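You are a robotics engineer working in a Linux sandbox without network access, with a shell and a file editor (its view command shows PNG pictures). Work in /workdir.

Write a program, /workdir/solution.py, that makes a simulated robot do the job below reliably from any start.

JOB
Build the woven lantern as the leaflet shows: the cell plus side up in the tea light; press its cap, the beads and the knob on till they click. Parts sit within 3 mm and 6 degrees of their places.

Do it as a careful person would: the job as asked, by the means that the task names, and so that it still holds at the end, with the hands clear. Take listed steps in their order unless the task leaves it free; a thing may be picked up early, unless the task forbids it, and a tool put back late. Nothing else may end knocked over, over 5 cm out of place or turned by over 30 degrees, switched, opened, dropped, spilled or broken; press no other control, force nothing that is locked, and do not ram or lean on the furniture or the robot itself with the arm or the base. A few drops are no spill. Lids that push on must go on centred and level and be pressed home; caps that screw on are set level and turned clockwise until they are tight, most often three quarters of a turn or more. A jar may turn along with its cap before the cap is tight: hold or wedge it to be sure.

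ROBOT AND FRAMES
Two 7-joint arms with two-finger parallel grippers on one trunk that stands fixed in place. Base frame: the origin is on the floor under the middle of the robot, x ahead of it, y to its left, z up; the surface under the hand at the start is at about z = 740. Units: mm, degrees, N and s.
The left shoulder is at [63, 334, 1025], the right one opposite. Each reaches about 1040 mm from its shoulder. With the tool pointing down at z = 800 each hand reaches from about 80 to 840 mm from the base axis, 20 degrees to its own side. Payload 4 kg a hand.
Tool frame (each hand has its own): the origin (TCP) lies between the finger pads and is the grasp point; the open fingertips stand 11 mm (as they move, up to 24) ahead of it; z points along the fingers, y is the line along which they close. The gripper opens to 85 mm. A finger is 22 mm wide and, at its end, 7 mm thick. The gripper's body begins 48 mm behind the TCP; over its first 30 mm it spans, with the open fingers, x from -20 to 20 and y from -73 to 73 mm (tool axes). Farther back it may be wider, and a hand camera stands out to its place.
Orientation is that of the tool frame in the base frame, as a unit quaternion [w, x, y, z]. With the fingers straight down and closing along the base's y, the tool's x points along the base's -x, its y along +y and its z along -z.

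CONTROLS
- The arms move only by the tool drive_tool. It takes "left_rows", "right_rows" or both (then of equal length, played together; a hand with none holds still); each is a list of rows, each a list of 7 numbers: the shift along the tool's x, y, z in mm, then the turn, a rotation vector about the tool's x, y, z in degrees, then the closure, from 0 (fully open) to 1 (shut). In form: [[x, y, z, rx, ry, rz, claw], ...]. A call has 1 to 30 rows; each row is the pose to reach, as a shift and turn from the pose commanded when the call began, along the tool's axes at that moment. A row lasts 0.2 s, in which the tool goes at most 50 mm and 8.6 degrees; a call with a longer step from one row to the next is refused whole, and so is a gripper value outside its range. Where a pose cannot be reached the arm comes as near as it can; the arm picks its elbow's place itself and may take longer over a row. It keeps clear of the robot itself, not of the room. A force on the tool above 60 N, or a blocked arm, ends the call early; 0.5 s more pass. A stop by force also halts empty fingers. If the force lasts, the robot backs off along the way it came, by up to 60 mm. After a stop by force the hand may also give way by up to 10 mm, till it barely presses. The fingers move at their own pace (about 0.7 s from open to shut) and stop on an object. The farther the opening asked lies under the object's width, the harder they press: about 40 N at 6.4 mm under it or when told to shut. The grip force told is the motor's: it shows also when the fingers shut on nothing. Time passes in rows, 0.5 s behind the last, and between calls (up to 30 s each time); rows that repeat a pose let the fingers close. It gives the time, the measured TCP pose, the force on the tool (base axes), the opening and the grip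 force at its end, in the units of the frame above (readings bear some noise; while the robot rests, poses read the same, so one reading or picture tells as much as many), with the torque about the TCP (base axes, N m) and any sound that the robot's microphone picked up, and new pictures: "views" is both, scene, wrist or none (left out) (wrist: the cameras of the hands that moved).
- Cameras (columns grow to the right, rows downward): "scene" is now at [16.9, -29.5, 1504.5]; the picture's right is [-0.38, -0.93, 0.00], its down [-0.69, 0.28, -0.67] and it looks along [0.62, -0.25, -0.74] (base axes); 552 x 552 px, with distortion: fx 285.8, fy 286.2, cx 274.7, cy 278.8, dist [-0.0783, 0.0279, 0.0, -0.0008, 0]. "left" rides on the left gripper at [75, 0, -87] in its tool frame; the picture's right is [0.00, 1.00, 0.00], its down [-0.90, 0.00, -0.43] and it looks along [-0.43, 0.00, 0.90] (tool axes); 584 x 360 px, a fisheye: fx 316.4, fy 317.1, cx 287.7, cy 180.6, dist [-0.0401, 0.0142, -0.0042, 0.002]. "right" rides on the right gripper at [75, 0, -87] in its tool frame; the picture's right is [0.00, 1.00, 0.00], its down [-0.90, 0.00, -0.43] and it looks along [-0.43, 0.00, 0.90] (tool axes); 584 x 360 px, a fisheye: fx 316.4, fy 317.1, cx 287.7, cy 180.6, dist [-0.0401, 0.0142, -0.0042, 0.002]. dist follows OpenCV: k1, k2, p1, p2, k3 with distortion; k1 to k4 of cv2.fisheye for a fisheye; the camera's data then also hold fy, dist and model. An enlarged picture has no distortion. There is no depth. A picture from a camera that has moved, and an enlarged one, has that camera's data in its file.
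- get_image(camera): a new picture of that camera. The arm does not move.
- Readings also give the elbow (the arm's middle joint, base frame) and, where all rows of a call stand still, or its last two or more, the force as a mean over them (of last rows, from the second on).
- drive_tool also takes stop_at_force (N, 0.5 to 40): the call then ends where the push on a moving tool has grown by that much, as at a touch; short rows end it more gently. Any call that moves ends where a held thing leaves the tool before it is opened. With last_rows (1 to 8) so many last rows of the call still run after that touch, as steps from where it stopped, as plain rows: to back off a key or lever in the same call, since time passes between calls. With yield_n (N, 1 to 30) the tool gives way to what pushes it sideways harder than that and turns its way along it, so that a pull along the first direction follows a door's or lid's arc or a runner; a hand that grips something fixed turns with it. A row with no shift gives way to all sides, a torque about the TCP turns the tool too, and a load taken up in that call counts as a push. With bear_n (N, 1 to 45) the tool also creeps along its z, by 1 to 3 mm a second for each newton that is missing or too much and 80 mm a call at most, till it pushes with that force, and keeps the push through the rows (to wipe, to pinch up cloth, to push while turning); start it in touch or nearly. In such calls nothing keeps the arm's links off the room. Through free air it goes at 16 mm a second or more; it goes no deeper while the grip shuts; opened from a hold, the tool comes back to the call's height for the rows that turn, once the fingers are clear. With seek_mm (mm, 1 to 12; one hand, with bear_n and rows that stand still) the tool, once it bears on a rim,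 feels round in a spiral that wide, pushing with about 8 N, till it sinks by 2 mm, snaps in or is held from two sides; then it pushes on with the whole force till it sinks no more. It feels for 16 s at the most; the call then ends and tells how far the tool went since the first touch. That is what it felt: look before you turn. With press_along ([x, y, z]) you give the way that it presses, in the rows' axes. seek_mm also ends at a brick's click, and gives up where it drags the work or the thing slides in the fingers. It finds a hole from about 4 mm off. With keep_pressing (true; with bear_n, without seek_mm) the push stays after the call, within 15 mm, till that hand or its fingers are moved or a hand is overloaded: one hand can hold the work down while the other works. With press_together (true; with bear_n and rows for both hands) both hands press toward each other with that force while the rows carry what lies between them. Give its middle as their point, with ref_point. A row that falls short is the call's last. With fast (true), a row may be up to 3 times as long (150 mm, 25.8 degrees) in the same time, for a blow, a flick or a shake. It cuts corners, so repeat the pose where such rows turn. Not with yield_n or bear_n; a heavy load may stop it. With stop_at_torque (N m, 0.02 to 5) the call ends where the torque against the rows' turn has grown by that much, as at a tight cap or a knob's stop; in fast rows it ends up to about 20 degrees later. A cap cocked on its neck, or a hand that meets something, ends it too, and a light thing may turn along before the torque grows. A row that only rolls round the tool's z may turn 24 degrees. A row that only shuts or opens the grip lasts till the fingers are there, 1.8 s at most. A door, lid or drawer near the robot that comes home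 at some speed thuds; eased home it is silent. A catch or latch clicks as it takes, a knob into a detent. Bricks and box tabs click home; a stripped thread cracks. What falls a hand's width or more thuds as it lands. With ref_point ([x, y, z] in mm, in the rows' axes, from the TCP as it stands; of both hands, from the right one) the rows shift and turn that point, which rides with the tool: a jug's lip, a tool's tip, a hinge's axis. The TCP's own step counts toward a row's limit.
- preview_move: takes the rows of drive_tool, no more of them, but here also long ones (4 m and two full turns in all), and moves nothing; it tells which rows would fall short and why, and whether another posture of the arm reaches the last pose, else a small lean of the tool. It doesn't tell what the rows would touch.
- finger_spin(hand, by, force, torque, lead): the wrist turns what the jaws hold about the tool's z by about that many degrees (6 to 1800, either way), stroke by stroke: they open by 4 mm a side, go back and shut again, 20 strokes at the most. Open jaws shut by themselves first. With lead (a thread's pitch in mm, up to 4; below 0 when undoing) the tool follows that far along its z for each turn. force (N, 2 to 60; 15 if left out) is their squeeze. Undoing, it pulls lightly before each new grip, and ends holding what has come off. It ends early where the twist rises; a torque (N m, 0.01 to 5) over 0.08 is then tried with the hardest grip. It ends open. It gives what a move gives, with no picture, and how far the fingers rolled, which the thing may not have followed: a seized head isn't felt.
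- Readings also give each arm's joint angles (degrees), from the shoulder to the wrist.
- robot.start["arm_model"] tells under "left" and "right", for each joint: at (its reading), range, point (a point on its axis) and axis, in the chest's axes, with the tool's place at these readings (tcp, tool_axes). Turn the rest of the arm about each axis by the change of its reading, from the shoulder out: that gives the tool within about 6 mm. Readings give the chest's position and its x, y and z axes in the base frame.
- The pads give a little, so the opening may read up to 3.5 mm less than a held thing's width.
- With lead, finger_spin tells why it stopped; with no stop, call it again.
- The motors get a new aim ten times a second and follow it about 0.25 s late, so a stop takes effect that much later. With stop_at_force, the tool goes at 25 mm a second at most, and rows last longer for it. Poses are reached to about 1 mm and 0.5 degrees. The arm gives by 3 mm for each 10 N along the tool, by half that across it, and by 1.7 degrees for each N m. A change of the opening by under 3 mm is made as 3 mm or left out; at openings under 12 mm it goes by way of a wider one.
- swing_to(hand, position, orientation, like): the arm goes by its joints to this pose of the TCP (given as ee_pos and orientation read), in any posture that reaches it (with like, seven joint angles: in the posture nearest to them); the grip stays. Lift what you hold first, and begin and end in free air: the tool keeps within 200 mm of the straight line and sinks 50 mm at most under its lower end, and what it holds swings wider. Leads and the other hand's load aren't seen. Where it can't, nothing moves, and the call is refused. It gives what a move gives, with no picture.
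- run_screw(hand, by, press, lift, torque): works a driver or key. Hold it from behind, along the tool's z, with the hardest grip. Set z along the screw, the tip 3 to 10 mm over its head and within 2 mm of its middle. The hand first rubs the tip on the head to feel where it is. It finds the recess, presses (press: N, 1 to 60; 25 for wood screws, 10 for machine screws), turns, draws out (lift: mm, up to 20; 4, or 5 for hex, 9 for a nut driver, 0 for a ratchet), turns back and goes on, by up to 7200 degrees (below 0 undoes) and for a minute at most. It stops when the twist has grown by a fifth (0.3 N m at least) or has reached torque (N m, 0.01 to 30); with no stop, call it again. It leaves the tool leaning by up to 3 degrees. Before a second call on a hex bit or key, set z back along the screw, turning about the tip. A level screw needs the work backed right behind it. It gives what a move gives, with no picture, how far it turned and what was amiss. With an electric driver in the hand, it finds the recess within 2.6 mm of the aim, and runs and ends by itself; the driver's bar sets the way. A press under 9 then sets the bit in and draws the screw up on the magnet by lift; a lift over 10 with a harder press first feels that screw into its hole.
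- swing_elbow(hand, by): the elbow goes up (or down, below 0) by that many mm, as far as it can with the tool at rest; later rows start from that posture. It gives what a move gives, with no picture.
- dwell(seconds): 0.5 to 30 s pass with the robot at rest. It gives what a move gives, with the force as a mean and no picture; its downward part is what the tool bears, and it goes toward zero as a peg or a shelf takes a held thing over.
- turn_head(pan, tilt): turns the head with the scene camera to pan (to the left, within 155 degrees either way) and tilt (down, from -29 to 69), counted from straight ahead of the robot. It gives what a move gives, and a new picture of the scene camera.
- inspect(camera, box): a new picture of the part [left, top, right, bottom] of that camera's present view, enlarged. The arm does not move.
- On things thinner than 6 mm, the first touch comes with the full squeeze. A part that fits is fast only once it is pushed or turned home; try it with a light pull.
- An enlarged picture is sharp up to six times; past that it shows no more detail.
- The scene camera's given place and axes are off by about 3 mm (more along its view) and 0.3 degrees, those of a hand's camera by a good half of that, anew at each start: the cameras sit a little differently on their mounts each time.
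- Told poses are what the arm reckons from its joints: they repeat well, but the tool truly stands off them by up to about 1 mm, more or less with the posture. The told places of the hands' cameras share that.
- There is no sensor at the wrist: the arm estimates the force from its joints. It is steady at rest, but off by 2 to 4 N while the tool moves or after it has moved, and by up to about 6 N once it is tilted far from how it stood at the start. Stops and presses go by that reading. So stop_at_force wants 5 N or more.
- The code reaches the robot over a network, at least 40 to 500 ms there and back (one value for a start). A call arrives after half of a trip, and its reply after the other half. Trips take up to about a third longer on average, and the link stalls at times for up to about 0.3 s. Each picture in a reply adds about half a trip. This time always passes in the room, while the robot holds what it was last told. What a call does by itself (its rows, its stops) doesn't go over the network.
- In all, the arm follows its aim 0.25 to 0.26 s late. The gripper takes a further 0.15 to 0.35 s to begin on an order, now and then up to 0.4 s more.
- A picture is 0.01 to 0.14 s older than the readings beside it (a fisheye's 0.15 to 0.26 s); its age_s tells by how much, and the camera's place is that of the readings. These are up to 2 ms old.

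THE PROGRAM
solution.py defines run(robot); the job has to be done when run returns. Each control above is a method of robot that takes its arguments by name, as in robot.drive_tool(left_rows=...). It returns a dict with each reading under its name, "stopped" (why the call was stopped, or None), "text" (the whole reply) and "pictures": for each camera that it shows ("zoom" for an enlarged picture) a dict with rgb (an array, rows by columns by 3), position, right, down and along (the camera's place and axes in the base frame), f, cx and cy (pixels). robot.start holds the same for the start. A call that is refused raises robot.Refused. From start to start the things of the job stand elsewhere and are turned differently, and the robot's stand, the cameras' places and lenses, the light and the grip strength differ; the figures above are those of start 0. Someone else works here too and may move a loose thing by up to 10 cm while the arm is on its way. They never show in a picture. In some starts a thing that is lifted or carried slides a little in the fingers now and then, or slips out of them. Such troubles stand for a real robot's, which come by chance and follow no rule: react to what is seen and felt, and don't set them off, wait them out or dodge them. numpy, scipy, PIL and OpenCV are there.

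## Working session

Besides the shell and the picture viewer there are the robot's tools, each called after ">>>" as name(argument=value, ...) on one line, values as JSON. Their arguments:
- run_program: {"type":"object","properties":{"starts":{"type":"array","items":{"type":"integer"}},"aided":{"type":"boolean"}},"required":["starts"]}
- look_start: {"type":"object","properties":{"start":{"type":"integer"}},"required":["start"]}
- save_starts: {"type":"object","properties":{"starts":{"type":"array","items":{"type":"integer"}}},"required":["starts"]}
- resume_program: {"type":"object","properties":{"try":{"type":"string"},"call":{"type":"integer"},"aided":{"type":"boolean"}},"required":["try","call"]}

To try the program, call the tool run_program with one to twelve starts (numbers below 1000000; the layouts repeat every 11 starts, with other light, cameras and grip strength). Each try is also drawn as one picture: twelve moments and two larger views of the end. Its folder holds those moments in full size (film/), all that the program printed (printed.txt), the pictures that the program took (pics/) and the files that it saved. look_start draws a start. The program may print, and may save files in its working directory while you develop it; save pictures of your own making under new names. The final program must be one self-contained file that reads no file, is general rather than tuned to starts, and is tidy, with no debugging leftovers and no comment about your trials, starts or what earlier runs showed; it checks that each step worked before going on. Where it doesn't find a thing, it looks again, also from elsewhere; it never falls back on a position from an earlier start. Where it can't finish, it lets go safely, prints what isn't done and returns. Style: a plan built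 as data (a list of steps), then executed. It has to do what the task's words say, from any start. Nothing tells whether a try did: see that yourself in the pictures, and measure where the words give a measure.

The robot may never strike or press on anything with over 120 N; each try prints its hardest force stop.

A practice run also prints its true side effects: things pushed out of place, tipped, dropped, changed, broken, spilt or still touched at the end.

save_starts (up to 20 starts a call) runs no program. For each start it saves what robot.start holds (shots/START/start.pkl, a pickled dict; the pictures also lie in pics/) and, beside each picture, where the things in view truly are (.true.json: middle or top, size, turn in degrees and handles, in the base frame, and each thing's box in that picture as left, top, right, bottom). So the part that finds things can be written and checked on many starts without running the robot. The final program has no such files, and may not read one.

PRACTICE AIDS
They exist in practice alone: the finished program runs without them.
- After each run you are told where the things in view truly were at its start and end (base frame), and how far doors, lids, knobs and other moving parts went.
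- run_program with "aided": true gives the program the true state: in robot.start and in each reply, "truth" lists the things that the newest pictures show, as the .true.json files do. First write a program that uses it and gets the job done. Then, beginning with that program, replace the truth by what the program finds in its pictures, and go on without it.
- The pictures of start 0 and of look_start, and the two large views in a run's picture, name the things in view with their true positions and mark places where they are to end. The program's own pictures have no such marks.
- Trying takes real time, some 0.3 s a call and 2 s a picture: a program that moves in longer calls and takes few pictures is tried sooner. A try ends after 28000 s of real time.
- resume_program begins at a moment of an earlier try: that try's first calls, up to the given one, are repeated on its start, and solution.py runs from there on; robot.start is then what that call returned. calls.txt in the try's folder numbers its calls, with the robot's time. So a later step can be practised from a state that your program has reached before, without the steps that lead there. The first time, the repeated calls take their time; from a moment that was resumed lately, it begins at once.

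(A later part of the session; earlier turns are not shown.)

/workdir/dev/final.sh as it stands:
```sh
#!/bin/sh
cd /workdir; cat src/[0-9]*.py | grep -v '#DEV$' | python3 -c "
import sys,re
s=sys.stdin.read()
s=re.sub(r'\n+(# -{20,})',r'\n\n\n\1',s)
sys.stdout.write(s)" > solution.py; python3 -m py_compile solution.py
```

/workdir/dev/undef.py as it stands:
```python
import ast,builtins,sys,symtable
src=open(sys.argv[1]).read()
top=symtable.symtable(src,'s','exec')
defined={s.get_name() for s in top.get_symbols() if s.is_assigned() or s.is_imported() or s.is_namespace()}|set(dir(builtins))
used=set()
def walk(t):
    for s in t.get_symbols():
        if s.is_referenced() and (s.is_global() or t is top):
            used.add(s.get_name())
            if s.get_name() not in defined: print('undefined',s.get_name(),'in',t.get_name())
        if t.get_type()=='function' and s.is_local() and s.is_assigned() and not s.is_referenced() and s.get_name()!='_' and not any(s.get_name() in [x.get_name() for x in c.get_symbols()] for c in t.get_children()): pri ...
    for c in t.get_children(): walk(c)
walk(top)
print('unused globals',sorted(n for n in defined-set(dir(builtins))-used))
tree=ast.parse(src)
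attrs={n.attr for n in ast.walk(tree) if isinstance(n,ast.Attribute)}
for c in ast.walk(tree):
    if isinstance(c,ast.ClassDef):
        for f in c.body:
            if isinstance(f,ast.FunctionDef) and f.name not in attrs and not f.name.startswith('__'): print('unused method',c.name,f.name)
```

```bash
cd /workdir && cat src/65_bench.py; cat dev/x_wiggle.py; cat dev/hooks.py; cat dev/build.sh dev/near.sh
```

```text
# ---------------------------------------------------------------- what stands where

class Bench:
    """What is known of the table: its fixtures, the parts in the racks and the lantern so far."""

    def __init__(self, survey, base):
        self.survey, self.first_views, self.base = survey, survey.views, base
        self.table = base[2, 3] - BASE_TOP
        self.built, self.stock, self.passed_over = {}, [], []
        self.bounds = self.find_bounds()
        self.fixtures = [(JIG, base), *self.bounds]
        posts, cards = self.find_rack("post rack", POST_RACK), self.find_rack("card rack", CARD_RACK)
        self.stock += [Part(POST, posts @ shift(27 * i, 27 * j, 18)) for i, j in CORNERS]
        for slot in (cards @ shift(y=46 * (k - 2.5)) for k in range(6)):
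            if card := survey.card_in(slot):
                kind, height = (PANEL, 5) if card[0] == "panel" else (ARCH, 12)
                self.stock.append(Part(kind, slot @ shift(z=height), card[1]))

    def find_rack(self, name, shape):
        T = shift(z=self.table - TABLE) @ self.survey.place_of(name, self.fixtures)
        self.fixtures.append((shape, T))
        return T

    def find_bounds(self):
        """The wall at the table's right end and the leaflet that leans behind the kit."""
        survey, (x, y) = self.survey, self.base[:2, 3]
        bare = survey.layer(0, "table")
        wall = survey.ys[(bare.mean(axis=0) < 0.25) & (survey.ys < y)].max(initial=survey.ys[0])
        foot = survey.xs[(bare[:, np.abs(survey.ys - y) < 150].mean(axis=1) < 0.15)
                         & (survey.xs > x)].min(initial=survey.xs[-1])
        leaflet = [(foot + back, side, z) for side in (-1000, 1000) for back, z in ((0, 0), (400, 0), (180, 400))]
        return [(Shape().box((0, 1200), (wall - 400, wall), (0, 900)), shift(z=self.table)),
                (Shape().solid(leaflet), shift(z=self.table))]

    def lantern(self, but=()):
        return [(BASE, self.base)] + [part.thing for name, part in self.built.items() if name not in but]

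    def landmarks(self):
        """The parts that show best where the lantern is."""
        if "frame" in self.built:
            return [self.built["frame"].thing]
        return [(BASE, self.base)] + [(POST.shape, self.seat(STEPS[name]))
                                      for name, part in self.built.items() if part.kind is POST]

    def obstacles(self, but=None):
        return self.fixtures + self.lantern() + [part.thing for part in self.stock if part is not but]

    def shift_lantern(self, change):
        self.base = change @ self.base
        for part in self.built.values():
            part.pose = change @ part.pose

    def candidates(self, step, near):
        """The parts that may serve this step, the likeliest first."""
        parts = [part for part in self.stock if part.serves(step)]
        parts.sort(key=lambda part: (part.stands, norm(part.pose[:3, 3] - near)))
        if step.kind.name in LOOKS:
            raised = shift(z=self.table - TABLE + (PEDESTAL if step.kind is CELL else 0))
            parts += [Part(step.kind, raised @ T) for _, T in self.survey.find(step.kind.name, 0.68)
                      if clearance(apply(T, [(0, 0, 5)]), self.obstacles())[0] > 3]
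        return [part for part in parts
                if all(kind is not step.kind or norm(part.middle[:2] - spot) > 10 for kind, spot in self.passed_over)]

    def forget(self, part):
        self.stock = [other for other in self.stock if other is not part]

    def unaccounted_for(self, wanted):
        """How many parts of this part's or step's kind and colour are neither built in nor in the stock."""
        needed = [step for step in PLAN if (step.kind, step.colour) == (wanted.kind, wanted.colour)]
        return sum(step.name not in self.built for step in needed) - sum(part.serves(wanted) for part in self.stock)

    def loose_things(self, but):
        """The larger parts that still lie on the table, apart from this kind."""
        steps = [STEPS[name] for name in ("cell", "cap", "shade", "frame") if name not in self.built]
        return [part.thing for step in steps if step.kind is not but for part in self.candidates(step, 0)[:1]]

    def free_spots(self):
        """Places on the table around the lantern, with how much room they have."""
        room = self.survey.CELL * cv2.distanceTransform((self.survey.heights == 0).astype(np.uint8), cv2.DIST_L2, 5)
        spots = np.vstack([radius * ring(24) for radius in (170, 230, 290)]) + self.base[:3, 3] - BASE_TOP * UP
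        return zip(spots, sample(room, self.survey.cells(spots)[None])[0])

    def clutter(self, but=()):
        """A map of how high unknown and loose things stand, apart from these."""
        known = np.zeros_like(self.survey.heights)
        for shape, T in [*self.fixtures, *but]:
            outline = self.survey.cells(apply(T, shape.corners)).round().astype(np.int32)
            cv2.fillConvexPoly(known, cv2.convexHull(outline), 1)
        return self.survey.heights * (1 - cv2.dilate(known, np.ones((7, 7))))

    def seat(self, step):
        """Where the part belongs, going by how the parts that take it really stand."""
        meant = self.base @ pose(step.place[:3], (0, 0, step.place[3]))
        takers = [self.built[name] for name in step.on]
        if len(takers) == 1:
            on, height = takers[0].pose, step.place[2] - STEPS[step.on[0]].place[2]
            turn = turned(z=wrap(yaw_of(on) - yaw_of(self.base), 90) * (takers[0].kind is FRAME))
            middle = apply(on, (0, 0, height + step.kind.entry)) - step.kind.entry * UP
            return at(turn @ self.base, middle) @ pose((*step.place[:2], 0), (0, 0, step.place[3]))
        if takers:
            tops = np.array([apply(post.pose, (0, 0, step.place[2] + step.kind.entry)) for post in takers])
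            holes = apply(self.base, POST_SPAN * np.sign(apply(inv(self.base), tops)))
            a, b = ((points - points.mean(axis=0))[:, :2] @ (1, 1j) for points in (holes, tops))
            turn = turned(z=np.degrees(np.angle(np.sum(b * a.conj()))))
            return at(turn @ meant, (*tops.mean(axis=0)[:2], meant[2, 3]))
        return meant


def alike(kind, T):
    """The poses in which the part looks as it does at T."""
    return [T @ turned(z=turn) for turn in np.arange(0, 360, kind.period or 15)]


def nearest_alike(kind, T, wanted):
    return min(alike(kind, T), key=lambda U: norm(turn_of(inv(U) @ wanted)))


# ---------------------------------------------------------------- choosing a hold

def holds(part):
    """Every way to hold the part, as (awkwardness, the part as it is then taken to be, tool pose)."""
    kind, grips, heights, found = part.kind, part.kind.grips, part.corners[:, 2], []
    if kind.is_ball and not part.stands:
        grips += tuple((kind.shape.middle, level @ part.pose[:3, :3], 5) for level in ring(24)[:12])
    for (point, axis, awkwardness), way in product(grips, (1, -1)):
        T, y = pose(apply(part.pose, point)), way * part.pose[:3, :3] @ axis
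        if abs(y[2]) > 0.9:
            continue
        z = unit(y[2] * y - UP)
        T[:3, :3] = np.column_stack([np.cross(y, z), y, z])
        T[2, 3] = max(T[2, 3], min(heights.min() + 3.5, heights.max() - 0.5))
        room = T[2, 3] - heights.min() - 1.4
        for tilt, aside in product(range(-65, 66, 5), (0, 6) if kind.is_ball else (0,)):
            sin, cos = abs(np.sin(np.radians(tilt))) + 1e-9, np.cos(np.radians(tilt))
            inset = 11 + aside if aside else min(11, room / 2 / sin)
            depth = min(kind.depth, (room - inset * sin) / cos)
            hold = T @ turned(y=tilt) @ shift(np.sign(tilt) * (11 - inset), 0, depth - fingertips(kind.width))
            wanted = 15 if kind is POST else 0
            cost = awkwardness + abs(tilt - wanted) / 3 + 40 * abs(y[2]) + abs(heading(hold) - 175) / 60
            if not aside or (tilt and depth > 1.5):
                found.append((cost + 4 * aside, part, hold))
    return found


def guises(part):
    """What the part can be handled as."""
    if part.kind is ARCH and not part.stands:
        return [part, Part(ARCH_BY_ITS_LEG, part.pose, part.colour)]
    return [part, part.upended()] if part.kind.reversible and not part.stands else [part]


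def gripped_point(held):
    """Where the pads meet a part whose pose is given in the tool frame."""
    return min(apply(held.pose, [grip[0] for grip in held.kind.grips]), key=lambda point: norm(point - (0, 0, 15)))


def crowding(hold, opening, things, margin):
    """What it costs that the gripper comes so near these things; infinite if it would touch one."""
    skin = gripper_skin(opening)
    room = clearance(apply(hold, skin), things) - margin * np.where(skin[:, 2] < -16, 2.5, 1)
    return np.inf if room.min() < 0 else 12 * ramp(room.min(), 8, 0) ** 2


class Clutter:
    """The table and whatever stands on it that has no known shape."""

    def __init__(self, bench, but=()):
        self.bench, heights = bench, bench.clutter(but)
        self.spreads = [(cv2.dilate(heights, cv2.getStructuringElement(cv2.MORPH_ELLIPSE, (n, n))), weight)
                        for n, weight in ((1, 1.0), (5, 0.2), (11, 0.05))]

    def cost(self, hold, opening):
        points = apply(hold, gripper_skin(opening))
        above, cells = points[:, 2] - self.bench.table, self.bench.survey.cells(points)[None]
        if above.min() < 0.5:
            return np.inf
        return sum(weight * np.sum(sample(heights, cells, cv2.INTER_NEAREST)[0] > above)
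                   for heights, weight in self.spreads)


def choose_seat(hand, bench, step, held, seen=None):
    """Of the like-looking ways that the held part can sit, the handiest, as (cost, pose)."""
    kind, best = held.kind, (np.inf, None)
    seats = [(abs(heading(T @ inv(held.pose)) - 175) / 60 + short, short, T)
             for T in alike(kind, bench.seat(step)) for short in ((0, 40) if kind is PANEL else (0,))]
    for cost, short, seat in sorted(seats, key=lambda option: option[0]):
        hold = shift(z=kind.drop + 1) @ seat @ inv(held.pose)
        cost += max(0, norm(swing_of(hold)) - 25) / 2
        if cost < best[0] and hand.can_take_up(hold) and hand.can_take_up(shift(z=kind.entry + 15) @ hold):
            cost += crowding(shift(z=short) @ hold, kind.width + RELEASE, bench.obstacles(but=seen), 0)
            best = min(best, (cost, seat), key=lambda option: option[0])
            if not kind.period and cost < np.inf:
                break
    return best


def choose_hold(hand, bench, seen, later):
    """The hold that keeps clearest of the part's neighbours, as (the part as it is then taken to be, tool pose).

    later tells what its pose in the fingers will cost."""
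    obstacles, clutter, best = bench.obstacles(seen), Clutter(bench, [seen.thing]), (np.inf, None, None)
    options = sorted((option for guise in guises(seen) for option in holds(guise)), key=lambda option: option[0])
    for margin, risk in ((2.0, 0), (0.8, 25)):
        for cost, part, hold in options:
            cost, kind, out = cost + risk, part.kind, way_out(hold)
            if cost > best[0] - 3:
                break
            if not (hand.can_take_up(hold) and hand.can_take_up(pose(kind.lift * out) @ hold)):
                continue
            if not (seen.stands or hand.can_take_up(hand.within_reach(shift(z=150) @ hold))):
                continue
            cost += clutter.cost(hold, kind.width + PLAY)
            for back in (0,) if out[2] > 0.99 else (0, 15, 30):
                if cost < best[0]:
                    cost += crowding(pose(back * out) @ hold, kind.width + PLAY, obstacles, margin)
            if cost < best[0] and crowding(hold, kind.width + 3, [part.thing], 0) < np.inf:
                cost += later(part.moved_to(inv(hold) @ part.pose))
                best = min(best, (cost, part, hold), key=lambda option: option[0])
    if best[1] is not None:  #DEV
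        note('  hold', p6(seen.pose), 'yaw %.0f tilt %.0f roll %.0f cost %.1f w %.0f' % (heading(best[2]), *np.degrees(np.arcsin(best[2][2, :2])), best[0], best[1].kind.width), apply(inv(best[1].pose) @ best[2], (0, 0, 15)).round())  #DEV
    return best[1:]


def rest_misfit(held, T):
    """By how many degrees the held part misses lying handy on the table, with the tool turned as at T."""
    lean = lean_of(T @ held.pose)
    return abs(lean - 90) if held.kind.name not in LOOKS else lean


def rest_cost(held):
    """What it costs to put the part down, as upright as the tool's tilt allows, and to take it anew."""
    if held.kind.width < 5:
        return np.inf
    return 80 + min(rest_misfit(held, tool((0, 0, 0), 180, tilt)) + abs(tilt) / 3 for tilt in range(-45, 61, 5))


def choose_rest(hand, bench, held):
    """The tool pose that puts the held part down in the open, so that it is easy to take again; or None."""
    if rest_cost(held) == np.inf:
        return None
    opening, clutter, options = held.kind.width + RELEASE, Clutter(bench), []
    spots = [(spot, 10 * ramp(room - held.radius, 70, 0) + RANDOM.uniform(0, 4))
             for spot, room in bench.free_spots() if room > held.radius]
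    for yaw, tilt in product(range(60, 301, 20), range(-60, 76, 3)):
        T = tool((0, 0, 0), yaw, tilt)
        part = held.moved_to(T @ held.pose)
        middle, bottom = part.middle, part.corners[:, 2].min()
        fall = max(0, bottom + 1 - apply(T, gripper_shape(opening).corners)[:, 2].min())
        cost = rest_misfit(held, T) + abs(tilt) / 10 + abs(yaw - 175) / 60 + fall
        options += [(cost + cramped, at(T, spot - (*middle[:2], bottom - fall))) for spot, cramped in spots]

    def hindrance(T):
        if not (hand.can_take_up(T) and hand.can_take_up(shift(z=150) @ T)):
            return np.inf
        cost = clutter.cost(T, opening)
        return cost if cost > 100 else cost + crowding(T, opening, bench.obstacles(), 4)

    best = np.inf, None
    for cost, T in sorted(options, key=lambda option: option[0]):
        if cost > best[0] - 1:
            break
        cost, part = cost + hindrance(T), held.moved_to(T @ held.pose)
        if cost < best[0] and lean_of(part.pose) > 30:
            way = np.degrees(np.arctan2(part.pose[1, 2], part.pose[0, 2]))
            anew = [tool(part.middle + 20 * UP, yaw, tilt) for yaw, tilt in ((way, 60), (way + 180, -45))]
            cost += min(100, *map(hindrance, anew))
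        best = min(best, (cost, T), key=lambda option: option[0])
    if best[1] is not None:  #DEV
        note('  rest', p6(best[1] @ held.pose), 'yaw %.0f tilt %.0f cost %.1f lean %.0f' % (heading(best[1]), np.degrees(np.arcsin(best[1][2, 0])), best[0], lean_of(best[1] @ held.pose)))  #DEV
    return best[1]
RESUME = ('/workdir/runs/044_start102', 18); ONLY = [18]
VARIANTS = [(2.5, 1.5, 1.5), (1.5, 2.2, 1.5)]
def _put(self, step, seat):
    hand, kind = self.hand, step.kind; entry = 14; hover = 27
    def over(height, x=0, y=0, turn=0): return seat @ pose((x, y, height), (0, 0, turn)) @ inv(self.held.pose)
    def height(): return self.load.pose[2, 3] - seat[2, 3]
    self.travel(over(hover)); rng = np.random.default_rng(1); res = {v: [] for v in VARIANTS}; n = 0
    for k in range(32):
        self.line_up(step); seat = nearest_alike(kind, self.bench.seat(step), seat)
        nudge = (0, rng.uniform(-.8, .8), rng.uniform(-.5, .5)); start = over(entry + 2, *nudge)
        self.go(over(hover), start, step=6)
        hand.settle(start, apply(self.held.pose, kind.feet), (.6, .4, 0.9), seat[:3, :3])
        clear = self.feel(shift(z=-15) @ hand.aim, step=1.5, stop_at_force=6); first = p6(inv(seat) @ self.load.pose)
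        if not clear and 8.5 > height() > 3:
            v = VARIANTS[n % len(VARIANTS)]; n += 1; h = height()
            hand.drive([over(h - v[2], 0, nudge[1] + v[0] * np.sin(3 * a), nudge[2] + v[1] * np.sin(a)) for a in np.linspace(0, 2 * np.pi, 29)])
            h2, f = height(), hand.force
            self.feel(shift(z=-height() - 3) @ hand.aim, step=1.5, stop_at_force=6)
            note('TRIAL', v, first, round(h2, 1), f, round(height(), 1)); res[v].append(int(height() < 2.2))
        else: note('DIRECT', first)
        self.go(shift(z=18) @ hand.aim, step=3); self.go(over(hover), step=6)
    print(res, n); raise Missing('done')
Builder.put = _put; Builder.withdraw = lambda self: None


import pickle as _pk, os as _os, time as _tm
from PIL import Image as _Im
np.set_printoptions(precision=2, suppress=True, linewidth=200)
_S = dict(n=0, t=0, calls=0)
RESUME = None
ONLY = None
def p6(T): return np.r_[T[:3, 3], turn_of(T)].round(2)
def note(*a):
    with open('log.txt', 'a') as f: print('%4d %4.0f' % (_S['calls'], _S['t']), *a, file=f)
def devread(hand, reply):
    _S['t'] = reply['time']; _S['j'] = reply[hand.side + '_joint angles']
    for l in reply['text'].split('\n'):
        if not l.startswith(('time', 'left_', 'right_', 'chest', 'head pan', 'right joints allow', 'left joints allow')):
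            note('    >', l[:60] if 'changed by as much' in l else l[:300])
def show(tag, views, items, others=()):
    ims = []
    for view in views:
        im = view.rgb.copy()
        for shape, T in items:
            p, t = visible_edges(shape, T, view, others)
            if not len(p): continue
            ok = agreement(view, apply(T, p), t @ T[:3, :3].T)
            for (u, v), k in zip(view.project(apply(T, p)), ok):
                cv2.circle(im, (int(u * 16), int(v * 16)), 14, (0, 255, 0) if k else (255, 0, 255), -1, cv2.LINE_AA, 4)
        c = np.zeros((584, 584, 3), 'u1'); c[:im.shape[0], :im.shape[1]] = im[:584, :584]
        ims.append(c)
    _S['n'] += 1
    name = 'o%03d_%s' % (_S['n'], tag.replace(' ', '_'))
    _Im.fromarray(np.hstack(ims)).save(name + '.jpg', quality=90)
def _mk(cls, d):
    o = cls.__new__(cls); o.__dict__.update(d); return o
class _P(_pk.Pickler):
    def persistent_id(self, o):
        if isinstance(o, (Kind, Shape, type)):
            for k, v in globals().items():
                if v is o and (not isinstance(o, type) or o.__module__ == Kind.__module__): return ('g', k)
        if type(o).__name__ == '_Counted': return ('robot',)
        if isinstance(o, View): return ('view', {k: v for k, v in o.__dict__.items() if k != '_slopes'})
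        if isinstance(o, Survey):
            if not hasattr(o, '_name'):
                o._name = 'sv%d.pkl' % _S['calls']
            if not _os.path.exists(o._name):
                with open(o._name, 'wb') as f: _P(f).dump((o.views, o.unhidden, (o.xs[0] - 160, o.ys[0] + 580)))
            return ('survey', o._name)
class _U(_pk.Unpickler):
    def persistent_load(self, p):
        if p[0] == 'g': return globals()[p[1]]
        if p[0] == 'robot': return _S.get('robot')
        if p[0] == 'view': return _mk(View, dict({'fingers': []}, **p[1], _slopes={}))
        return Survey(*_U(open(_S['folder'] + '/' + p[1], 'rb')).load())
def checkpoint(b, step):
    name = step if isinstance(step, str) else 'ck%d' % PLAN.index(step)
    with open(name + '.pkl', 'wb') as f: _P(f).dump((b, _S['calls']))
def restore(robot, folder, k):
    _S['robot'], _S['folder'] = robot, folder
    b, _S['calls'] = _U(open(f'{folder}/{k if isinstance(k, str) else "ck%d" % k}.pkl', 'rb')).load()
    return b
class _Counted:
    def __init__(self, robot): self._r = robot
    def __getattr__(self, name):
        v = getattr(self._r, name)
        if name in ('start', 'Refused'): return v
        def call(**k):
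            _S['calls'] += 1
            r = v(**k)
            if name == 'drive_tool':
                side = 'right' if 'right_rows' in k else 'left'
                with open('moves.txt', 'a') as f: print(_S['calls'], side[0], len(k[side + '_rows']), np.round(k[side + '_rows'][-1], 2).tolist(), {a: b for a, b in k.items() if 'rows' not in a}, r[side + '_ee_pos'], r[side + '_contact_force'], r[side + '_width'], r[side + '_joint angles'], file=f)
            return r
        return call
_run0, _init0, _prepare0, _carry0 = globals().get('run'), Builder.__init__, Builder.prepare, Builder.carry_out
def run(robot):
    import traceback
    if RESUME:
        Builder.__init__ = lambda self, robot: self.__dict__.update(restore(robot, *RESUME).__dict__)
        Builder.prepare = lambda self: None
    Builder.carry_out = lambda self, s: _carry0(self, s) if s.name not in self.bench.built and (not ONLY or PLAN.index(s) in ONLY) else None
    if ONLY: Builder.look_over = lambda self: None
    try: _run0(_Counted(robot))
    except Exception as e: note('CRASH', traceback.format_exc()); print('CRASH', repr(e))
#!/bin/sh
cd /workdir; cat src/[0-9]*.py "$@" > solution.py; python3 -m py_compile solution.py
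#!/bin/sh
# near misses of a run
cd /workdir
python3 dev/quals.py $1 | awk -F'[][]' '{split($2,a,","); if (a[1]<0.6) print}'
echo colour $(grep -h " colour " runs/$1_*/log.txt | awk '{print $4}' | sort -n | head -5)
for d in runs/$1_*; do python3 - $d <<'P'
import sys,re,collections
d=sys.argv[1]; n=collections.Counter(); x=collections.Counter(); step='prep'
for l in open(d+'/log.txt'):
    if ' STEP ' in l: step=l.split(' STEP ')[1].strip()
    if 'held change' in l: n[step]+=1
    if '  look [' in l: n['look '+step]+=1
    for k in ('leant','unwound','blocked','thud','crack','hit','struck','touch '):
        if k in l and 'changed' not in l: x[k+' @'+step]+=1
print(d[5:],{k:v for k,v in n.items() if v>1},dict(x))
P
done
```

```bash
cd /workdir && dev/final.sh && cmp solution.py dev/good_v3.py && wc solution.py && python3 dev/undef.py solution.py; df -h /workdir | tail -1; free -g
```

```text
  2035  12331 100380 solution.py
unused local a in tube
unused local b in tube
unused local angle in edges
unused local lengths in edges
unused local y in panel_shape
unused local k in arch_shape
unused local gain in slopes
unused local reach in fit
unused local U in residuals
unused local links in gripper_solids
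unused local pitch in gripper_skin
unused local claw in drive
unused local points in card_in
unused local s in unhidden_pixels
unused local ys in unhidden_pixels
unused local zs in unhidden_pixels
unused local colours in __init__
unused local posts in __init__
unused local foot in find_bounds
unused local raised in candidates
unused local heights in __init__
unused local middle in choose_rest
unused local T in residuals
unused local firm in line_up
unused local views in splay
unused local others in splay
unused globals ['BEAD', 'run']
/dev/vda        252G   14G   68G  18% /
               total        used        free      shared  buff/cache   available
Mem:               3           0           3           0           0           3
Swap:              0           0           0
```

>>> run_program(starts=[200,201,202,203,204,205,206])

```text
start 200: the program ran to its end; ended at 1133 s after 609 calls; force stops 0; side effects: none; picture: runs/047_start200/film.png
truly, at the start (base frame, mm): tea light body middle [484.0, -157.0, 747.0], turned 40.0 degrees; coin cell middle [520.0, -227.0, 756.0], turned -90.0 degrees; paper shade middle [426.0, -375.0, 775.0], turned 24.0 degrees; grooved post middle [718.0, -141.0, 812.0], turned -90.0 degrees; grooved post middle [772.0, -141.0, 812.0], turned -90.0 degrees; grooved post middle [718.0, -195.0, 812.0], turned -90.0 degrees; grooved post middle [772.0, -195.0, 812.0], turned -90.0 degrees; red woven panel middle [616.0, -627.0, 795.0], turned -90.0 degrees; blue woven panel middle [662.0, -628.0, 795.0], turned -90.0 degrees; red woven panel middle [754.0, -627.0, 795.0], turned -90.0 degrees; blue woven panel middle [708.0, -627.0, 795.0], turned -90.0 degrees; top frame middle [777.0, -398.0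, 744.0], turned -87.0 degrees; red card arch middle [525.0, -627.0, 774.0], turned -90.0 degrees; blue card arch middle [571.0, -627.0, 778.0], turned -90.0 degrees; flame cap middle [642.0, -211.0, 755.0], turned 73.0 degrees; gold bead middle [466.0, -277.0, 749.0], turned -25.0 degrees
truly, at the end (base frame, mm): tea light body middle [625.0, -418.0, 773.0], turned 42.0 degrees; coin cell middle [626.0, -418.0, 778.0], turned -90.0 degrees; paper shade middle [626.0, -418.0, 801.0], turned 25.0 degrees; grooved post middle [580.0, -464.0, 820.0], turned -90.0 degrees; grooved post middle [580.0, -371.0, 820.0], turned 180.0 degrees; grooved post middle [672.0, -464.0, 820.0], turned -91.0 degrees; grooved post middle [672.0, -372.0, 820.0], turned -90.0 degrees; red woven panel middle [672.0, -418.0, 816.0], turned -90.0 degrees; blue woven panel middle [686.0, -627.0, 804.0], turned -90.0 degrees; red woven panel middle [754.0, -627.0, 795.0], turned -90.0 degrees; blue woven panel middle [710.0, -628.0, 795.0], turned -90.0 degrees; top frame middle [777.0, -398.0, 744.0], turned -87.0 degrees; red card arch middle [525.0, -627.0, 774.0], turned -90.0 degrees; blue card arch middle [571.0, -627.0, 778.0], turned -90.0 degrees; flame cap middle [625.0, -418.0, 791.0], turned 87.0 degrees; gold bead middle [466.0, -277.0, 749.0], turned -25.0 degrees
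right panel: the panel has slipped out of the fingers
right panel: the fingers have missed the panel
right panel: the fingers have missed the panel
right panel: the fingers have missed the panel
right panel: the fingers have missed the panel
right panel: the fingers have missed the panel
right panel: the fingers have missed the panel
right panel: the fingers have missed the panel
right panel: the fingers have missed the panel
Stopped: the right panel could not be fitted
Not done: right panel, left panel, near panel, frame, bead on the far right post, bead on the near right post, bead on the far left post, bead on the near left post, red arch, blue arch, knob

start 201: the program ran to its end; ended at 1018 s after 536 calls; force stops 0; side effects: none; picture: runs/047_start201/film.png
truly, at the start (base frame, mm): tea light body middle [572.0, -309.0, 747.0], turned -95.0 degrees; coin cell middle [520.0, -227.0, 756.0], turned -90.0 degrees; paper shade middle [640.0, -211.0, 775.0], turned -71.0 degrees; grooved post middle [718.0, -140.0, 812.0], turned -90.0 degrees; grooved post middle [772.0, -140.0, 812.0], turned -90.0 degrees; grooved post middle [718.0, -194.0, 812.0], turned -90.0 degrees; grooved post middle [772.0, -194.0, 812.0], turned -90.0 degrees; red woven panel middle [617.0, -627.0, 795.0], turned -90.0 degrees; blue woven panel middle [663.0, -627.0, 795.0], turned -90.0 degrees; red woven panel middle [755.0, -627.0, 795.0], turned -90.0 degrees; blue woven panel middle [709.0, -627.0, 795.0], turned -90.0 degrees; top frame middle [755.0, -481.0, 744.0], turned 161.0 degrees; red card arch middle [525.0, -627.0, 774.0], turned -90.0 degrees; blue card arch middle [571.0, -627.0, 778.0], turned -90.0 degrees; flame cap middle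 [489.0, -165.0, 755.0], turned 83.0 degrees; gold bead middle [493.0, -373.0, 749.0], turned -122.0 degrees
truly, at the end (base frame, mm): tea light body middle [625.0, -417.0, 773.0], turned -65.0 degrees; coin cell middle [626.0, -417.0, 778.0], turned 31.0 degrees; paper shade middle [625.0, -416.0, 801.0], turned -100.0 degrees; grooved post middle [579.0, -465.0, 820.0], turned -90.0 degrees; grooved post middle [575.0, -371.0, 820.0], turned -180.0 degrees; grooved post middle [671.0, -466.0, 820.0], turned -90.0 degrees; grooved post middle [671.0, -366.0, 821.0], turned -90.0 degrees; red woven panel middle [672.0, -421.0, 818.0], turned -90.0 degrees; blue woven panel middle [625.0, -465.0, 816.0], turned -1.0 degrees; red woven panel middle [755.0, -627.0, 795.0], turned -90.0 degrees; blue woven panel middle [625.0, -376.0, 842.0], turned -176.0 degrees; top frame middle [755.0, -481.0, 744.0], turned 161.0 degrees; red card arch middle [525.0, -627.0, 774.0], turned -90.0 degrees; blue card arch middle [571.0, -627.0, 778.0], turned -90.0 degrees; flame cap middle [625.0, -417.0, 791.0], turned 87.0 degrees; gold bead middle [493.0, -373.0, 749.0], turned -122.0 degrees
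cap: the fingers have missed the cap
left panel: the panel is not seen in the fingers
left panel: the panel is not seen in the fingers
left panel: the panel is not seen in the fingers
left panel: the panel is not seen in its seat
Stopped: no panel was found that can be picked up
Not done: left panel, near panel, frame, bead on the far right post, bead on the near right post, bead on the far left post, bead on the near left post, red arch, blue arch, knob

start 202: the program ran to its end; ended at 1165 s after 663 calls; force stops 0; side effects: none; picture: runs/047_start202/film.png
truly, at the start (base frame, mm): tea light body middle [578.0, -258.0, 747.0], turned 85.0 degrees; coin cell middle [520.0, -227.0, 756.0], turned -90.0 degrees; paper shade middle [723.0, -254.0, 775.0], turned 70.0 degrees; grooved post middle [718.0, -141.0, 812.0], turned -90.0 degrees; grooved post middle [772.0, -141.0, 812.0], turned -90.0 degrees; grooved post middle [718.0, -195.0, 812.0], turned -90.0 degrees; grooved post middle [772.0, -195.0, 812.0], turned -90.0 degrees; red woven panel middle [616.0, -627.0, 795.0], turned -90.0 degrees; blue woven panel middle [662.0, -628.0, 795.0], turned -90.0 degrees; red woven panel middle [754.0, -627.0, 795.0], turned -90.0 degrees; blue woven panel middle [708.0, -627.0, 795.0], turned -90.0 degrees; top frame middle [771.0, -367.0, 744.0], turned -86.0 degrees; red card arch middle [525.0, -627.0, 774.0], turned -90.0 degrees; blue card arch middle [571.0, -627.0, 778.0], turned -90.0 degrees; flame cap middle [421.0, -413.0, 755.0], turned -121.0 degrees; gold bead middle [738.0, -96.0, 749.0], turned 79.0 degrees
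truly, at the end (base frame, mm): tea light body middle [626.0, -417.0, 773.0], turned 85.0 degrees; coin cell middle [627.0, -417.0, 778.0], turned -92.0 degrees; paper shade middle [626.0, -417.0, 801.0], turned 10.0 degrees; grooved post middle [580.0, -463.0, 820.0], turned -90.0 degrees; grooved post middle [580.0, -371.0, 820.0], turned -180.0 degrees; grooved post middle [672.0, -463.0, 820.0], turned 0.0 degrees; grooved post middle [672.0, -371.0, 820.0], turned -90.0 degrees; red woven panel middle [672.0, -416.0, 816.0], turned 90.0 degrees; blue woven panel middle [626.0, -463.0, 816.0], turned 0.0 degrees; red woven panel middle [580.0, -416.0, 816.0], turned 90.0 degrees; blue woven panel middle [626.0, -371.0, 816.0], turned -180.0 degrees; top frame middle [626.0, -417.0, 872.0], turned -90.0 degrees; red card arch middle [625.0, -416.0, 898.0], turned 0.0 degrees; blue card arch middle [625.0, -417.0, 903.0], turned -90.0 degrees; flame cap middle [626.0, -417.0, 790.0], turned -121.0 degrees; gold bead middle [672.0, -371.0, 885.0], turned -131.0 degrees
bead on the far right post: the bead is not seen in the fingers
bead on the far right post: the bead has slipped out of the fingers
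bead on the far right post: the bead has slipped out of the fingers
The lantern is built.

start 203: the program ran to its end; ended at 925 s after 551 calls; force stops 0; side effects: none; picture: runs/047_start203/film.png
truly, at the start (base frame, mm): tea light body middle [702.0, -305.0, 747.0], turned 15.0 degrees; coin cell middle [520.0, -227.0, 756.0], turned -90.0 degrees; paper shade middle [343.0, -356.0, 775.0], turned 143.0 degrees; grooved post middle [718.0, -141.0, 812.0], turned -90.0 degrees; grooved post middle [772.0, -141.0, 812.0], turned -90.0 degrees; grooved post middle [718.0, -195.0, 812.0], turned -90.0 degrees; grooved post middle [772.0, -195.0, 812.0], turned -90.0 degrees; red woven panel middle [616.0, -627.0, 795.0], turned -90.0 degrees; blue woven panel middle [662.0, -628.0, 795.0], turned -90.0 degrees; red woven panel middle [754.0, -627.0, 795.0], turned -90.0 degrees; blue woven panel middle [708.0, -627.0, 795.0], turned -90.0 degrees; top frame middle [775.0, -404.0, 744.0], turned -87.0 degrees; red card arch middle [525.0, -627.0, 774.0], turned -90.0 degrees; blue card arch middle [571.0, -627.0, 778.0], turned -90.0 degrees; flame cap middle [493.0, -292.0, 755.0], turned 167.0 degrees; gold bead middle [486.0, -509.0, 749.0], turned -125.0 degrees
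truly, at the end (base frame, mm): tea light body middle [626.0, -417.0, 773.0], turned 16.0 degrees; coin cell middle [626.0, -417.0, 778.0], turned -89.0 degrees; paper shade middle [626.0, -417.0, 801.0], turned 143.0 degrees; grooved post middle [580.0, -463.0, 820.0], turned -90.0 degrees; grooved post middle [580.0, -371.0, 820.0], turned -180.0 degrees; grooved post middle [672.0, -463.0, 820.0], turned -90.0 degrees; grooved post middle [672.0, -371.0, 820.0], turned 90.0 degrees; red woven panel middle [672.0, -418.0, 816.0], turned -91.0 degrees; blue woven panel middle [626.0, -463.0, 816.0], turned 0.0 degrees; red woven panel middle [580.0, -417.0, 816.0], turned 89.0 degrees; blue woven panel middle [626.0, -372.0, 816.0], turned 0.0 degrees; top frame middle [626.0, -417.0, 872.0], turned -90.0 degrees; red card arch middle [626.0, -417.0, 898.0], turned 0.0 degrees; blue card arch middle [626.0, -417.0, 903.0], turned -90.0 degrees; flame cap middle [626.0, -417.0, 790.0], turned 137.0 degrees; gold bead middle [672.0, -371.0, 885.0], turned -121.0 degrees
right panel: the panel has slipped out of the fingers
The lantern is built.

start 204: the program ran to its end; ended at 834 s after 551 calls; force stops 0; side effects: none; picture: runs/047_start204/film.png
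truly, at the start (base frame, mm): tea light body middle [445.0, -270.0, 747.0], turned 99.0 degrees; coin cell middle [520.0, -227.0, 756.0], turned -90.0 degrees; paper shade middle [641.0, -211.0, 775.0], turned -64.0 degrees; grooved post middle [718.0, -141.0, 812.0], turned -90.0 degrees; grooved post middle [772.0, -141.0, 812.0], turned -90.0 degrees; grooved post middle [718.0, -195.0, 812.0], turned -90.0 degrees; grooved post middle [772.0, -195.0, 812.0], turned -90.0 degrees; red woven panel middle [616.0, -627.0, 795.0], turned -90.0 degrees; blue woven panel middle [662.0, -628.0, 795.0], turned -90.0 degrees; red woven panel middle [754.0, -627.0, 795.0], turned -90.0 degrees; blue woven panel middle [708.0, -627.0, 795.0], turned -90.0 degrees; top frame middle [774.0, -412.0, 744.0], turned -84.0 degrees; red card arch middle [525.0, -627.0, 774.0], turned -90.0 degrees; blue card arch middle [571.0, -627.0, 778.0], turned -90.0 degrees; flame cap middle [669.0, -294.0, 755.0], turned -122.0 degrees; gold bead middle [487.0, -476.0, 749.0], turned -14.0 degrees
truly, at the end (base frame, mm): tea light body middle [626.0, -417.0, 773.0], turned 108.0 degrees; coin cell middle [626.0, -417.0, 778.0], turned -134.0 degrees; paper shade middle [626.0, -417.0, 801.0], turned -64.0 degrees; grooved post middle [579.0, -464.0, 820.0], turned -90.0 degrees; grooved post middle [580.0, -372.0, 820.0], turned -180.0 degrees; grooved post middle [671.0, -464.0, 820.0], turned -90.0 degrees; grooved post middle [672.0, -372.0, 820.0], turned -90.0 degrees; red woven panel middle [672.0, -419.0, 816.0], turned -90.0 degrees; blue woven panel middle [626.0, -464.0, 816.0], turned 0.0 degrees; red woven panel middle [580.0, -418.0, 816.0], turned 90.0 degrees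; blue woven panel middle [626.0, -372.0, 816.0], turned 180.0 degrees; top frame middle [626.0, -418.0, 872.0], turned -90.0 degrees; red card arch middle [626.0, -418.0, 898.0], turned 0.0 degrees; blue card arch middle [626.0, -418.0, 903.0], turned -90.0 degrees; flame cap middle [626.0, -417.0, 790.0], turned -93.0 degrees; gold bead middle [672.0, -372.0, 885.0], turned 23.0 degrees
The lantern is built.

start 205: the program ran to its end; ended at 907 s after 551 calls; force stops 0; side effects: none; picture: runs/047_start205/film.png
truly, at the start (base frame, mm): tea light body middle [455.0, -594.0, 747.0], turned -113.0 degrees; coin cell middle [520.0, -227.0, 756.0], turned -90.0 degrees; paper shade middle [752.0, -268.0, 775.0], turned 74.0 degrees; grooved post middle [718.0, -141.0, 812.0], turned -90.0 degrees; grooved post middle [772.0, -141.0, 812.0], turned -90.0 degrees; grooved post middle [718.0, -195.0, 812.0], turned -90.0 degrees; grooved post middle [772.0, -195.0, 812.0], turned -90.0 degrees; red woven panel middle [616.0, -627.0, 795.0], turned -90.0 degrees; blue woven panel middle [662.0, -628.0, 795.0], turned -90.0 degrees; red woven panel middle [754.0, -627.0, 795.0], turned -90.0 degrees; blue woven panel middle [708.0, -627.0, 795.0], turned -90.0 degrees; top frame middle [761.0, -438.0, 744.0], turned -3.0 degrees; red card arch middle [525.0, -627.0, 774.0], turned -90.0 degrees; blue card arch middle [571.0, -627.0, 778.0], turned -90.0 degrees; flame cap middle [429.0, -255.0, 755.0], turned -45.0 degrees; gold bead middle [656.0, -259.0, 749.0], turned 3.0 degrees
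truly, at the end (base frame, mm): tea light body middle [626.0, -418.0, 773.0], turned -112.0 degrees; coin cell middle [626.0, -418.0, 778.0], turned -135.0 degrees; paper shade middle [626.0, -418.0, 801.0], turned -16.0 degrees; grooved post middle [580.0, -464.0, 820.0], turned -90.0 degrees; grooved post middle [580.0, -372.0, 820.0], turned -179.0 degrees; grooved post middle [672.0, -464.0, 820.0], turned -90.0 degrees; grooved post middle [672.0, -372.0, 820.0], turned -90.0 degrees; red woven panel middle [672.0, -418.0, 816.0], turned -90.0 degrees; blue woven panel middle [626.0, -464.0, 816.0], turned 0.0 degrees; red woven panel middle [580.0, -418.0, 816.0], turned 90.0 degrees; blue woven panel middle [626.0, -372.0, 816.0], turned 0.0 degrees; top frame middle [626.0, -418.0, 872.0], turned 0.0 degrees; red card arch middle [626.0, -418.0, 898.0], turned 0.0 degrees; blue card arch middle [626.0, -418.0, 903.0], turned 90.0 degrees; flame cap middle [626.0, -418.0, 790.0], turned -32.0 degrees; gold bead middle [580.0, -372.0, 885.0], turned 67.0 degrees
The lantern is built.

start 206: the program ran to its end; ended at 902 s after 583 calls; force stops 0; side effects: none; picture: runs/047_start206/film.png
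truly, at the start (base frame, mm): tea light body middle [722.0, -306.0, 747.0], turned -11.0 degrees; coin cell middle [520.0, -277.0, 756.0], turned -90.0 degrees; paper shade middle [604.0, -234.0, 775.0], turned -80.0 degrees; grooved post middle [718.0, -190.0, 812.0], turned -90.0 degrees; grooved post middle [772.0, -190.0, 812.0], turned -90.0 degrees; grooved post middle [718.0, -244.0, 812.0], turned -90.0 degrees; grooved post middle [772.0, -244.0, 812.0], turned -90.0 degrees; red woven panel middle [617.0, -677.0, 795.0], turned -90.0 degrees; blue woven panel middle [663.0, -677.0, 795.0], turned -90.0 degrees; red woven panel middle [755.0, -677.0, 795.0], turned -90.0 degrees; blue woven panel middle [709.0, -677.0, 795.0], turned -90.0 degrees; top frame middle [777.0, -449.0, 744.0], turned -92.0 degrees; red card arch middle [525.0, -677.0, 774.0], turned -90.0 degrees; blue card arch middle [571.0, -677.0, 778.0], turned -90.0 degrees; flame cap middle [513.0, -361.0, 755.0], turned -149.0 degrees; gold bead middle [408.0, -323.0, 749.0], turned -42.0 degrees
truly, at the end (base frame, mm): coin cell middle [627.0, -468.0, 778.0], turned -75.0 degrees; paper shade middle [626.0, -468.0, 801.0], turned -47.0 degrees; grooved post middle [580.0, -514.0, 820.0], turned -90.0 degrees; grooved post middle [580.0, -422.0, 820.0], turned -90.0 degrees; grooved post middle [672.0, -514.0, 820.0], turned -90.0 degrees; grooved post middle [672.0, -422.0, 820.0], turned -90.0 degrees; red woven panel middle [672.0, -468.0, 816.0], turned -90.0 degrees; blue woven panel middle [626.0, -514.0, 816.0], turned 0.0 degrees; red woven panel middle [580.0, -468.0, 816.0], turned 90.0 degrees; blue woven panel middle [626.0, -422.0, 816.0], turned 0.0 degrees;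 top frame middle [626.0, -468.0, 872.0], turned -90.0 degrees; red card arch middle [626.0, -468.0, 898.0], turned 0.0 degrees; blue card arch middle [626.0, -468.0, 903.0], turned -90.0 degrees; flame cap middle [626.0, -468.0, 790.0], turned -133.0 degrees; gold bead middle [672.0, -422.0, 885.0], turned -41.0 degrees; gold bead middle [580.0, -514.0, 885.0], turned 143.0 degrees
The lantern is built.
```

View /workdir/runs/047_start200/film.png

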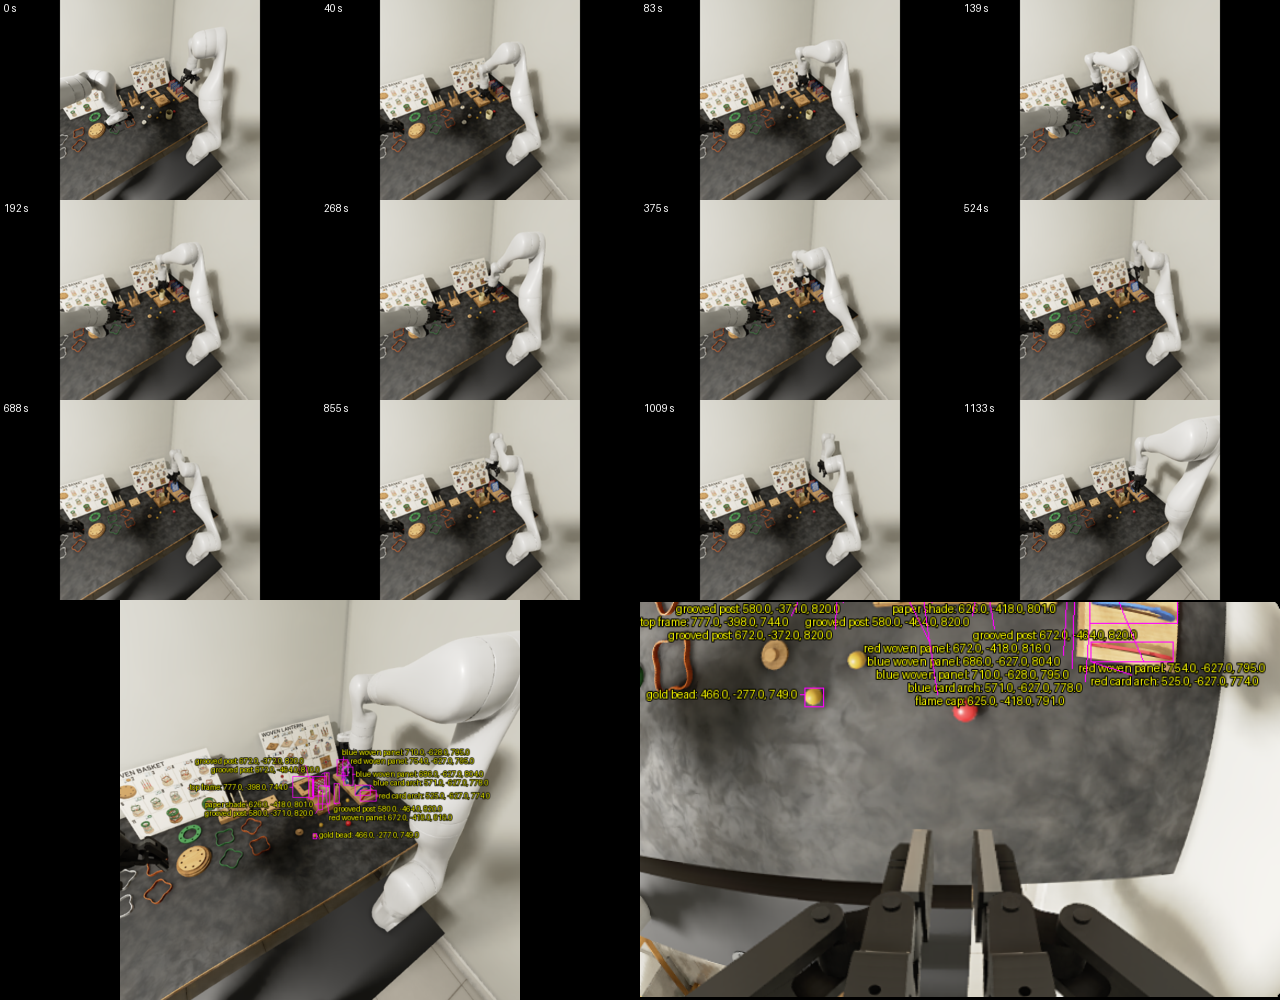

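```bash
cd /workdir/runs/047_start200 && ls | head; ls pics | wc -l; head -5 calls.txt; grep -n -i "left the\|thud\|stopp" calls.txt | head -20; ls pics | tail -150 | grep png | tr '\n' ' '
```

```text
calls.txt
film
film.png
pics
printed.txt
solution.py
394
1 2.2 s drive_tool
2 3.2 s drive_tool
3 9.8 s drive_tool
4 10.8 s drive_tool
5 10.9 s get_image
449_right.png 451_right.png 453_right.png 457_zoom.png 460_zoom.png 463_zoom.png 466_zoom.png 468_zoom.png 473_right.png 475_right.png 477_right.png 479_right.png 481_right.png 483_right.png 485_right.png 487_right.png 489_right.png 492_zoom.png 494_zoom.png 504_right.png 506_right.png 508_right.png 510_right.png 512_right.png 514_right.png 516_right.png 518_right.png 520_right.png 524_zoom.png 527_zoom.png 531_zoom.png 534_zoom.png 536_zoom.png 545_right.png 547_right.png 549_right.png 551_right.png 554_right.png 556_right.png 558_right.png 560_right.png 562_right.png 565_zoom.png 568_zoom.png 571_zoom.png 576_zoom.png 578_zoom.png 587_right.png 589_right.png 591_right.png 593_right.png 595_right.png 597_right.png 599_right.png 601_right.png 603_right.png 607_zoom.png 610_zoom.png 613_zoom.png 616_zoom.png 618_zoom.png 627_right.png 629_right.png 631_right.png 634_right.png 636_right.png 638_right.png 640_right.png 642_right.png 644_right.png 648_zoom.png 651_zoom.png 654_zoom.png 657_zoom.png 660_zoom.png 
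```

```bash
cd /workdir/runs/047_start200 && cat ../../dev/mont.py; ls pics | grep png | sed -n 55,110p | tr '\n' ' '; echo; sed -n 225,290p calls.txt | tr '\n' ';'
```

```text
import sys
from PIL import Image, ImageDraw
# usage: mont.py out cols scale rot files...
out,cols,sc,rot=sys.argv[1],int(sys.argv[2]),float(sys.argv[3]),int(sys.argv[4])
fs=sys.argv[5:]
ims=[Image.open(f).convert('RGB').rotate(rot,expand=True) for f in fs]
ims=[i.resize((int(i.width*sc),int(i.height*sc)),Image.LANCZOS) for i in ims]
w=max(i.width for i in ims);h=max(i.height for i in ims)
W=Image.new('RGB',(w*cols,h*((len(ims)+cols-1)//cols)))
for k,i in enumerate(ims):
    ImageDraw.Draw(i).text((3,3),fs[k].split('/')[-1],fill=(0,255,0))
    W.paste(i,(w*(k%cols),h*(k//cols)))
W.save(out)
225_zoom.png 227_zoom.png 236_zoom.png 237_zoom.png 244_zoom.png 245_zoom.png 248_zoom.png 250_zoom.png 258_zoom.png 259_zoom.png 269_zoom.png 270_zoom.png 275_zoom.png 276_zoom.png 279_zoom.png 281_zoom.png 293_right.png 295_right.png 297_right.png 300_right.png 302_right.png 304_right.png 306_right.png 308_right.png 310_right.png 314_zoom.png 317_zoom.png 320_zoom.png 324_zoom.png 327_zoom.png 330_zoom.png 334_zoom.png 337_zoom.png 340_zoom.png 345_zoom.png 347_zoom.png 356_right.png 358_right.png 360_right.png 362_right.png 365_right.png 367_right.png 369_right.png 371_right.png 373_right.png 376_zoom.png 379_zoom.png 383_zoom.png 396_right.png 398_right.png 400_right.png 402_right.png 404_right.png 406_right.png 408_right.png 410_right.png 
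225 363.9 s drive_tool;226 365.3 s drive_tool;227 366.7 s drive_tool;228 368.1 s drive_tool;229 370.1 s drive_tool;230 374.7 s drive_tool;231 374.9 s inspect;232 375.0 s inspect;233 379.1 s drive_tool;234 380.1 s drive_tool;235 381.7 s drive_tool;236 383.5 s drive_tool;237 383.6 s inspect;238 383.8 s inspect;239 387.1 s drive_tool;240 388.1 s drive_tool;241 388.2 s inspect;242 389.6 s drive_tool;243 389.8 s inspect;244 391.8 s drive_tool;245 394.4 s drive_tool;246 396.4 s drive_tool;247 398.2 s drive_tool;248 399.6 s drive_tool;249 400.8 s drive_tool;250 403.7 s drive_tool;251 404.8 s drive_tool;252 409.8 s drive_tool;253 410.8 s drive_tool;254 410.9 s get_image;255 412.8 s drive_tool;256 412.9 s get_image;257 414.9 s drive_tool;258 415.0 s get_image;259 417.4 s drive_tool;260 417.6 s get_image;261 419.4 s drive_tool;262 419.5 s get_image;263 421.4 s drive_tool;264 421.5 s get_image;265 423.7 s drive_tool;266 423.8 s get_image;267 425.9 s drive_tool;268 426.0 s get_image;269 428.1 s drive_tool;270 428.2 s get_image;271 440.4 s drive_tool;272 441.4 s drive_tool;273 441.5 s inspect;274 445.8 s drive_tool;275 446.8 s drive_tool;276 446.9 s inspect;277 451.1 s drive_tool;278 452.1 s drive_tool;279 452.2 s inspect;280 466.7 s drive_tool;281 467.7 s drive_tool;282 467.8 s inspect;283 472.1 s drive_tool;284 473.1 s drive_tool;285 473.2 s inspect;286 477.5 s drive_tool;287 478.5 s drive_tool;288 478.6 s inspect;289 491.5 s drive_tool;290 492.5 s drive_tool;
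```

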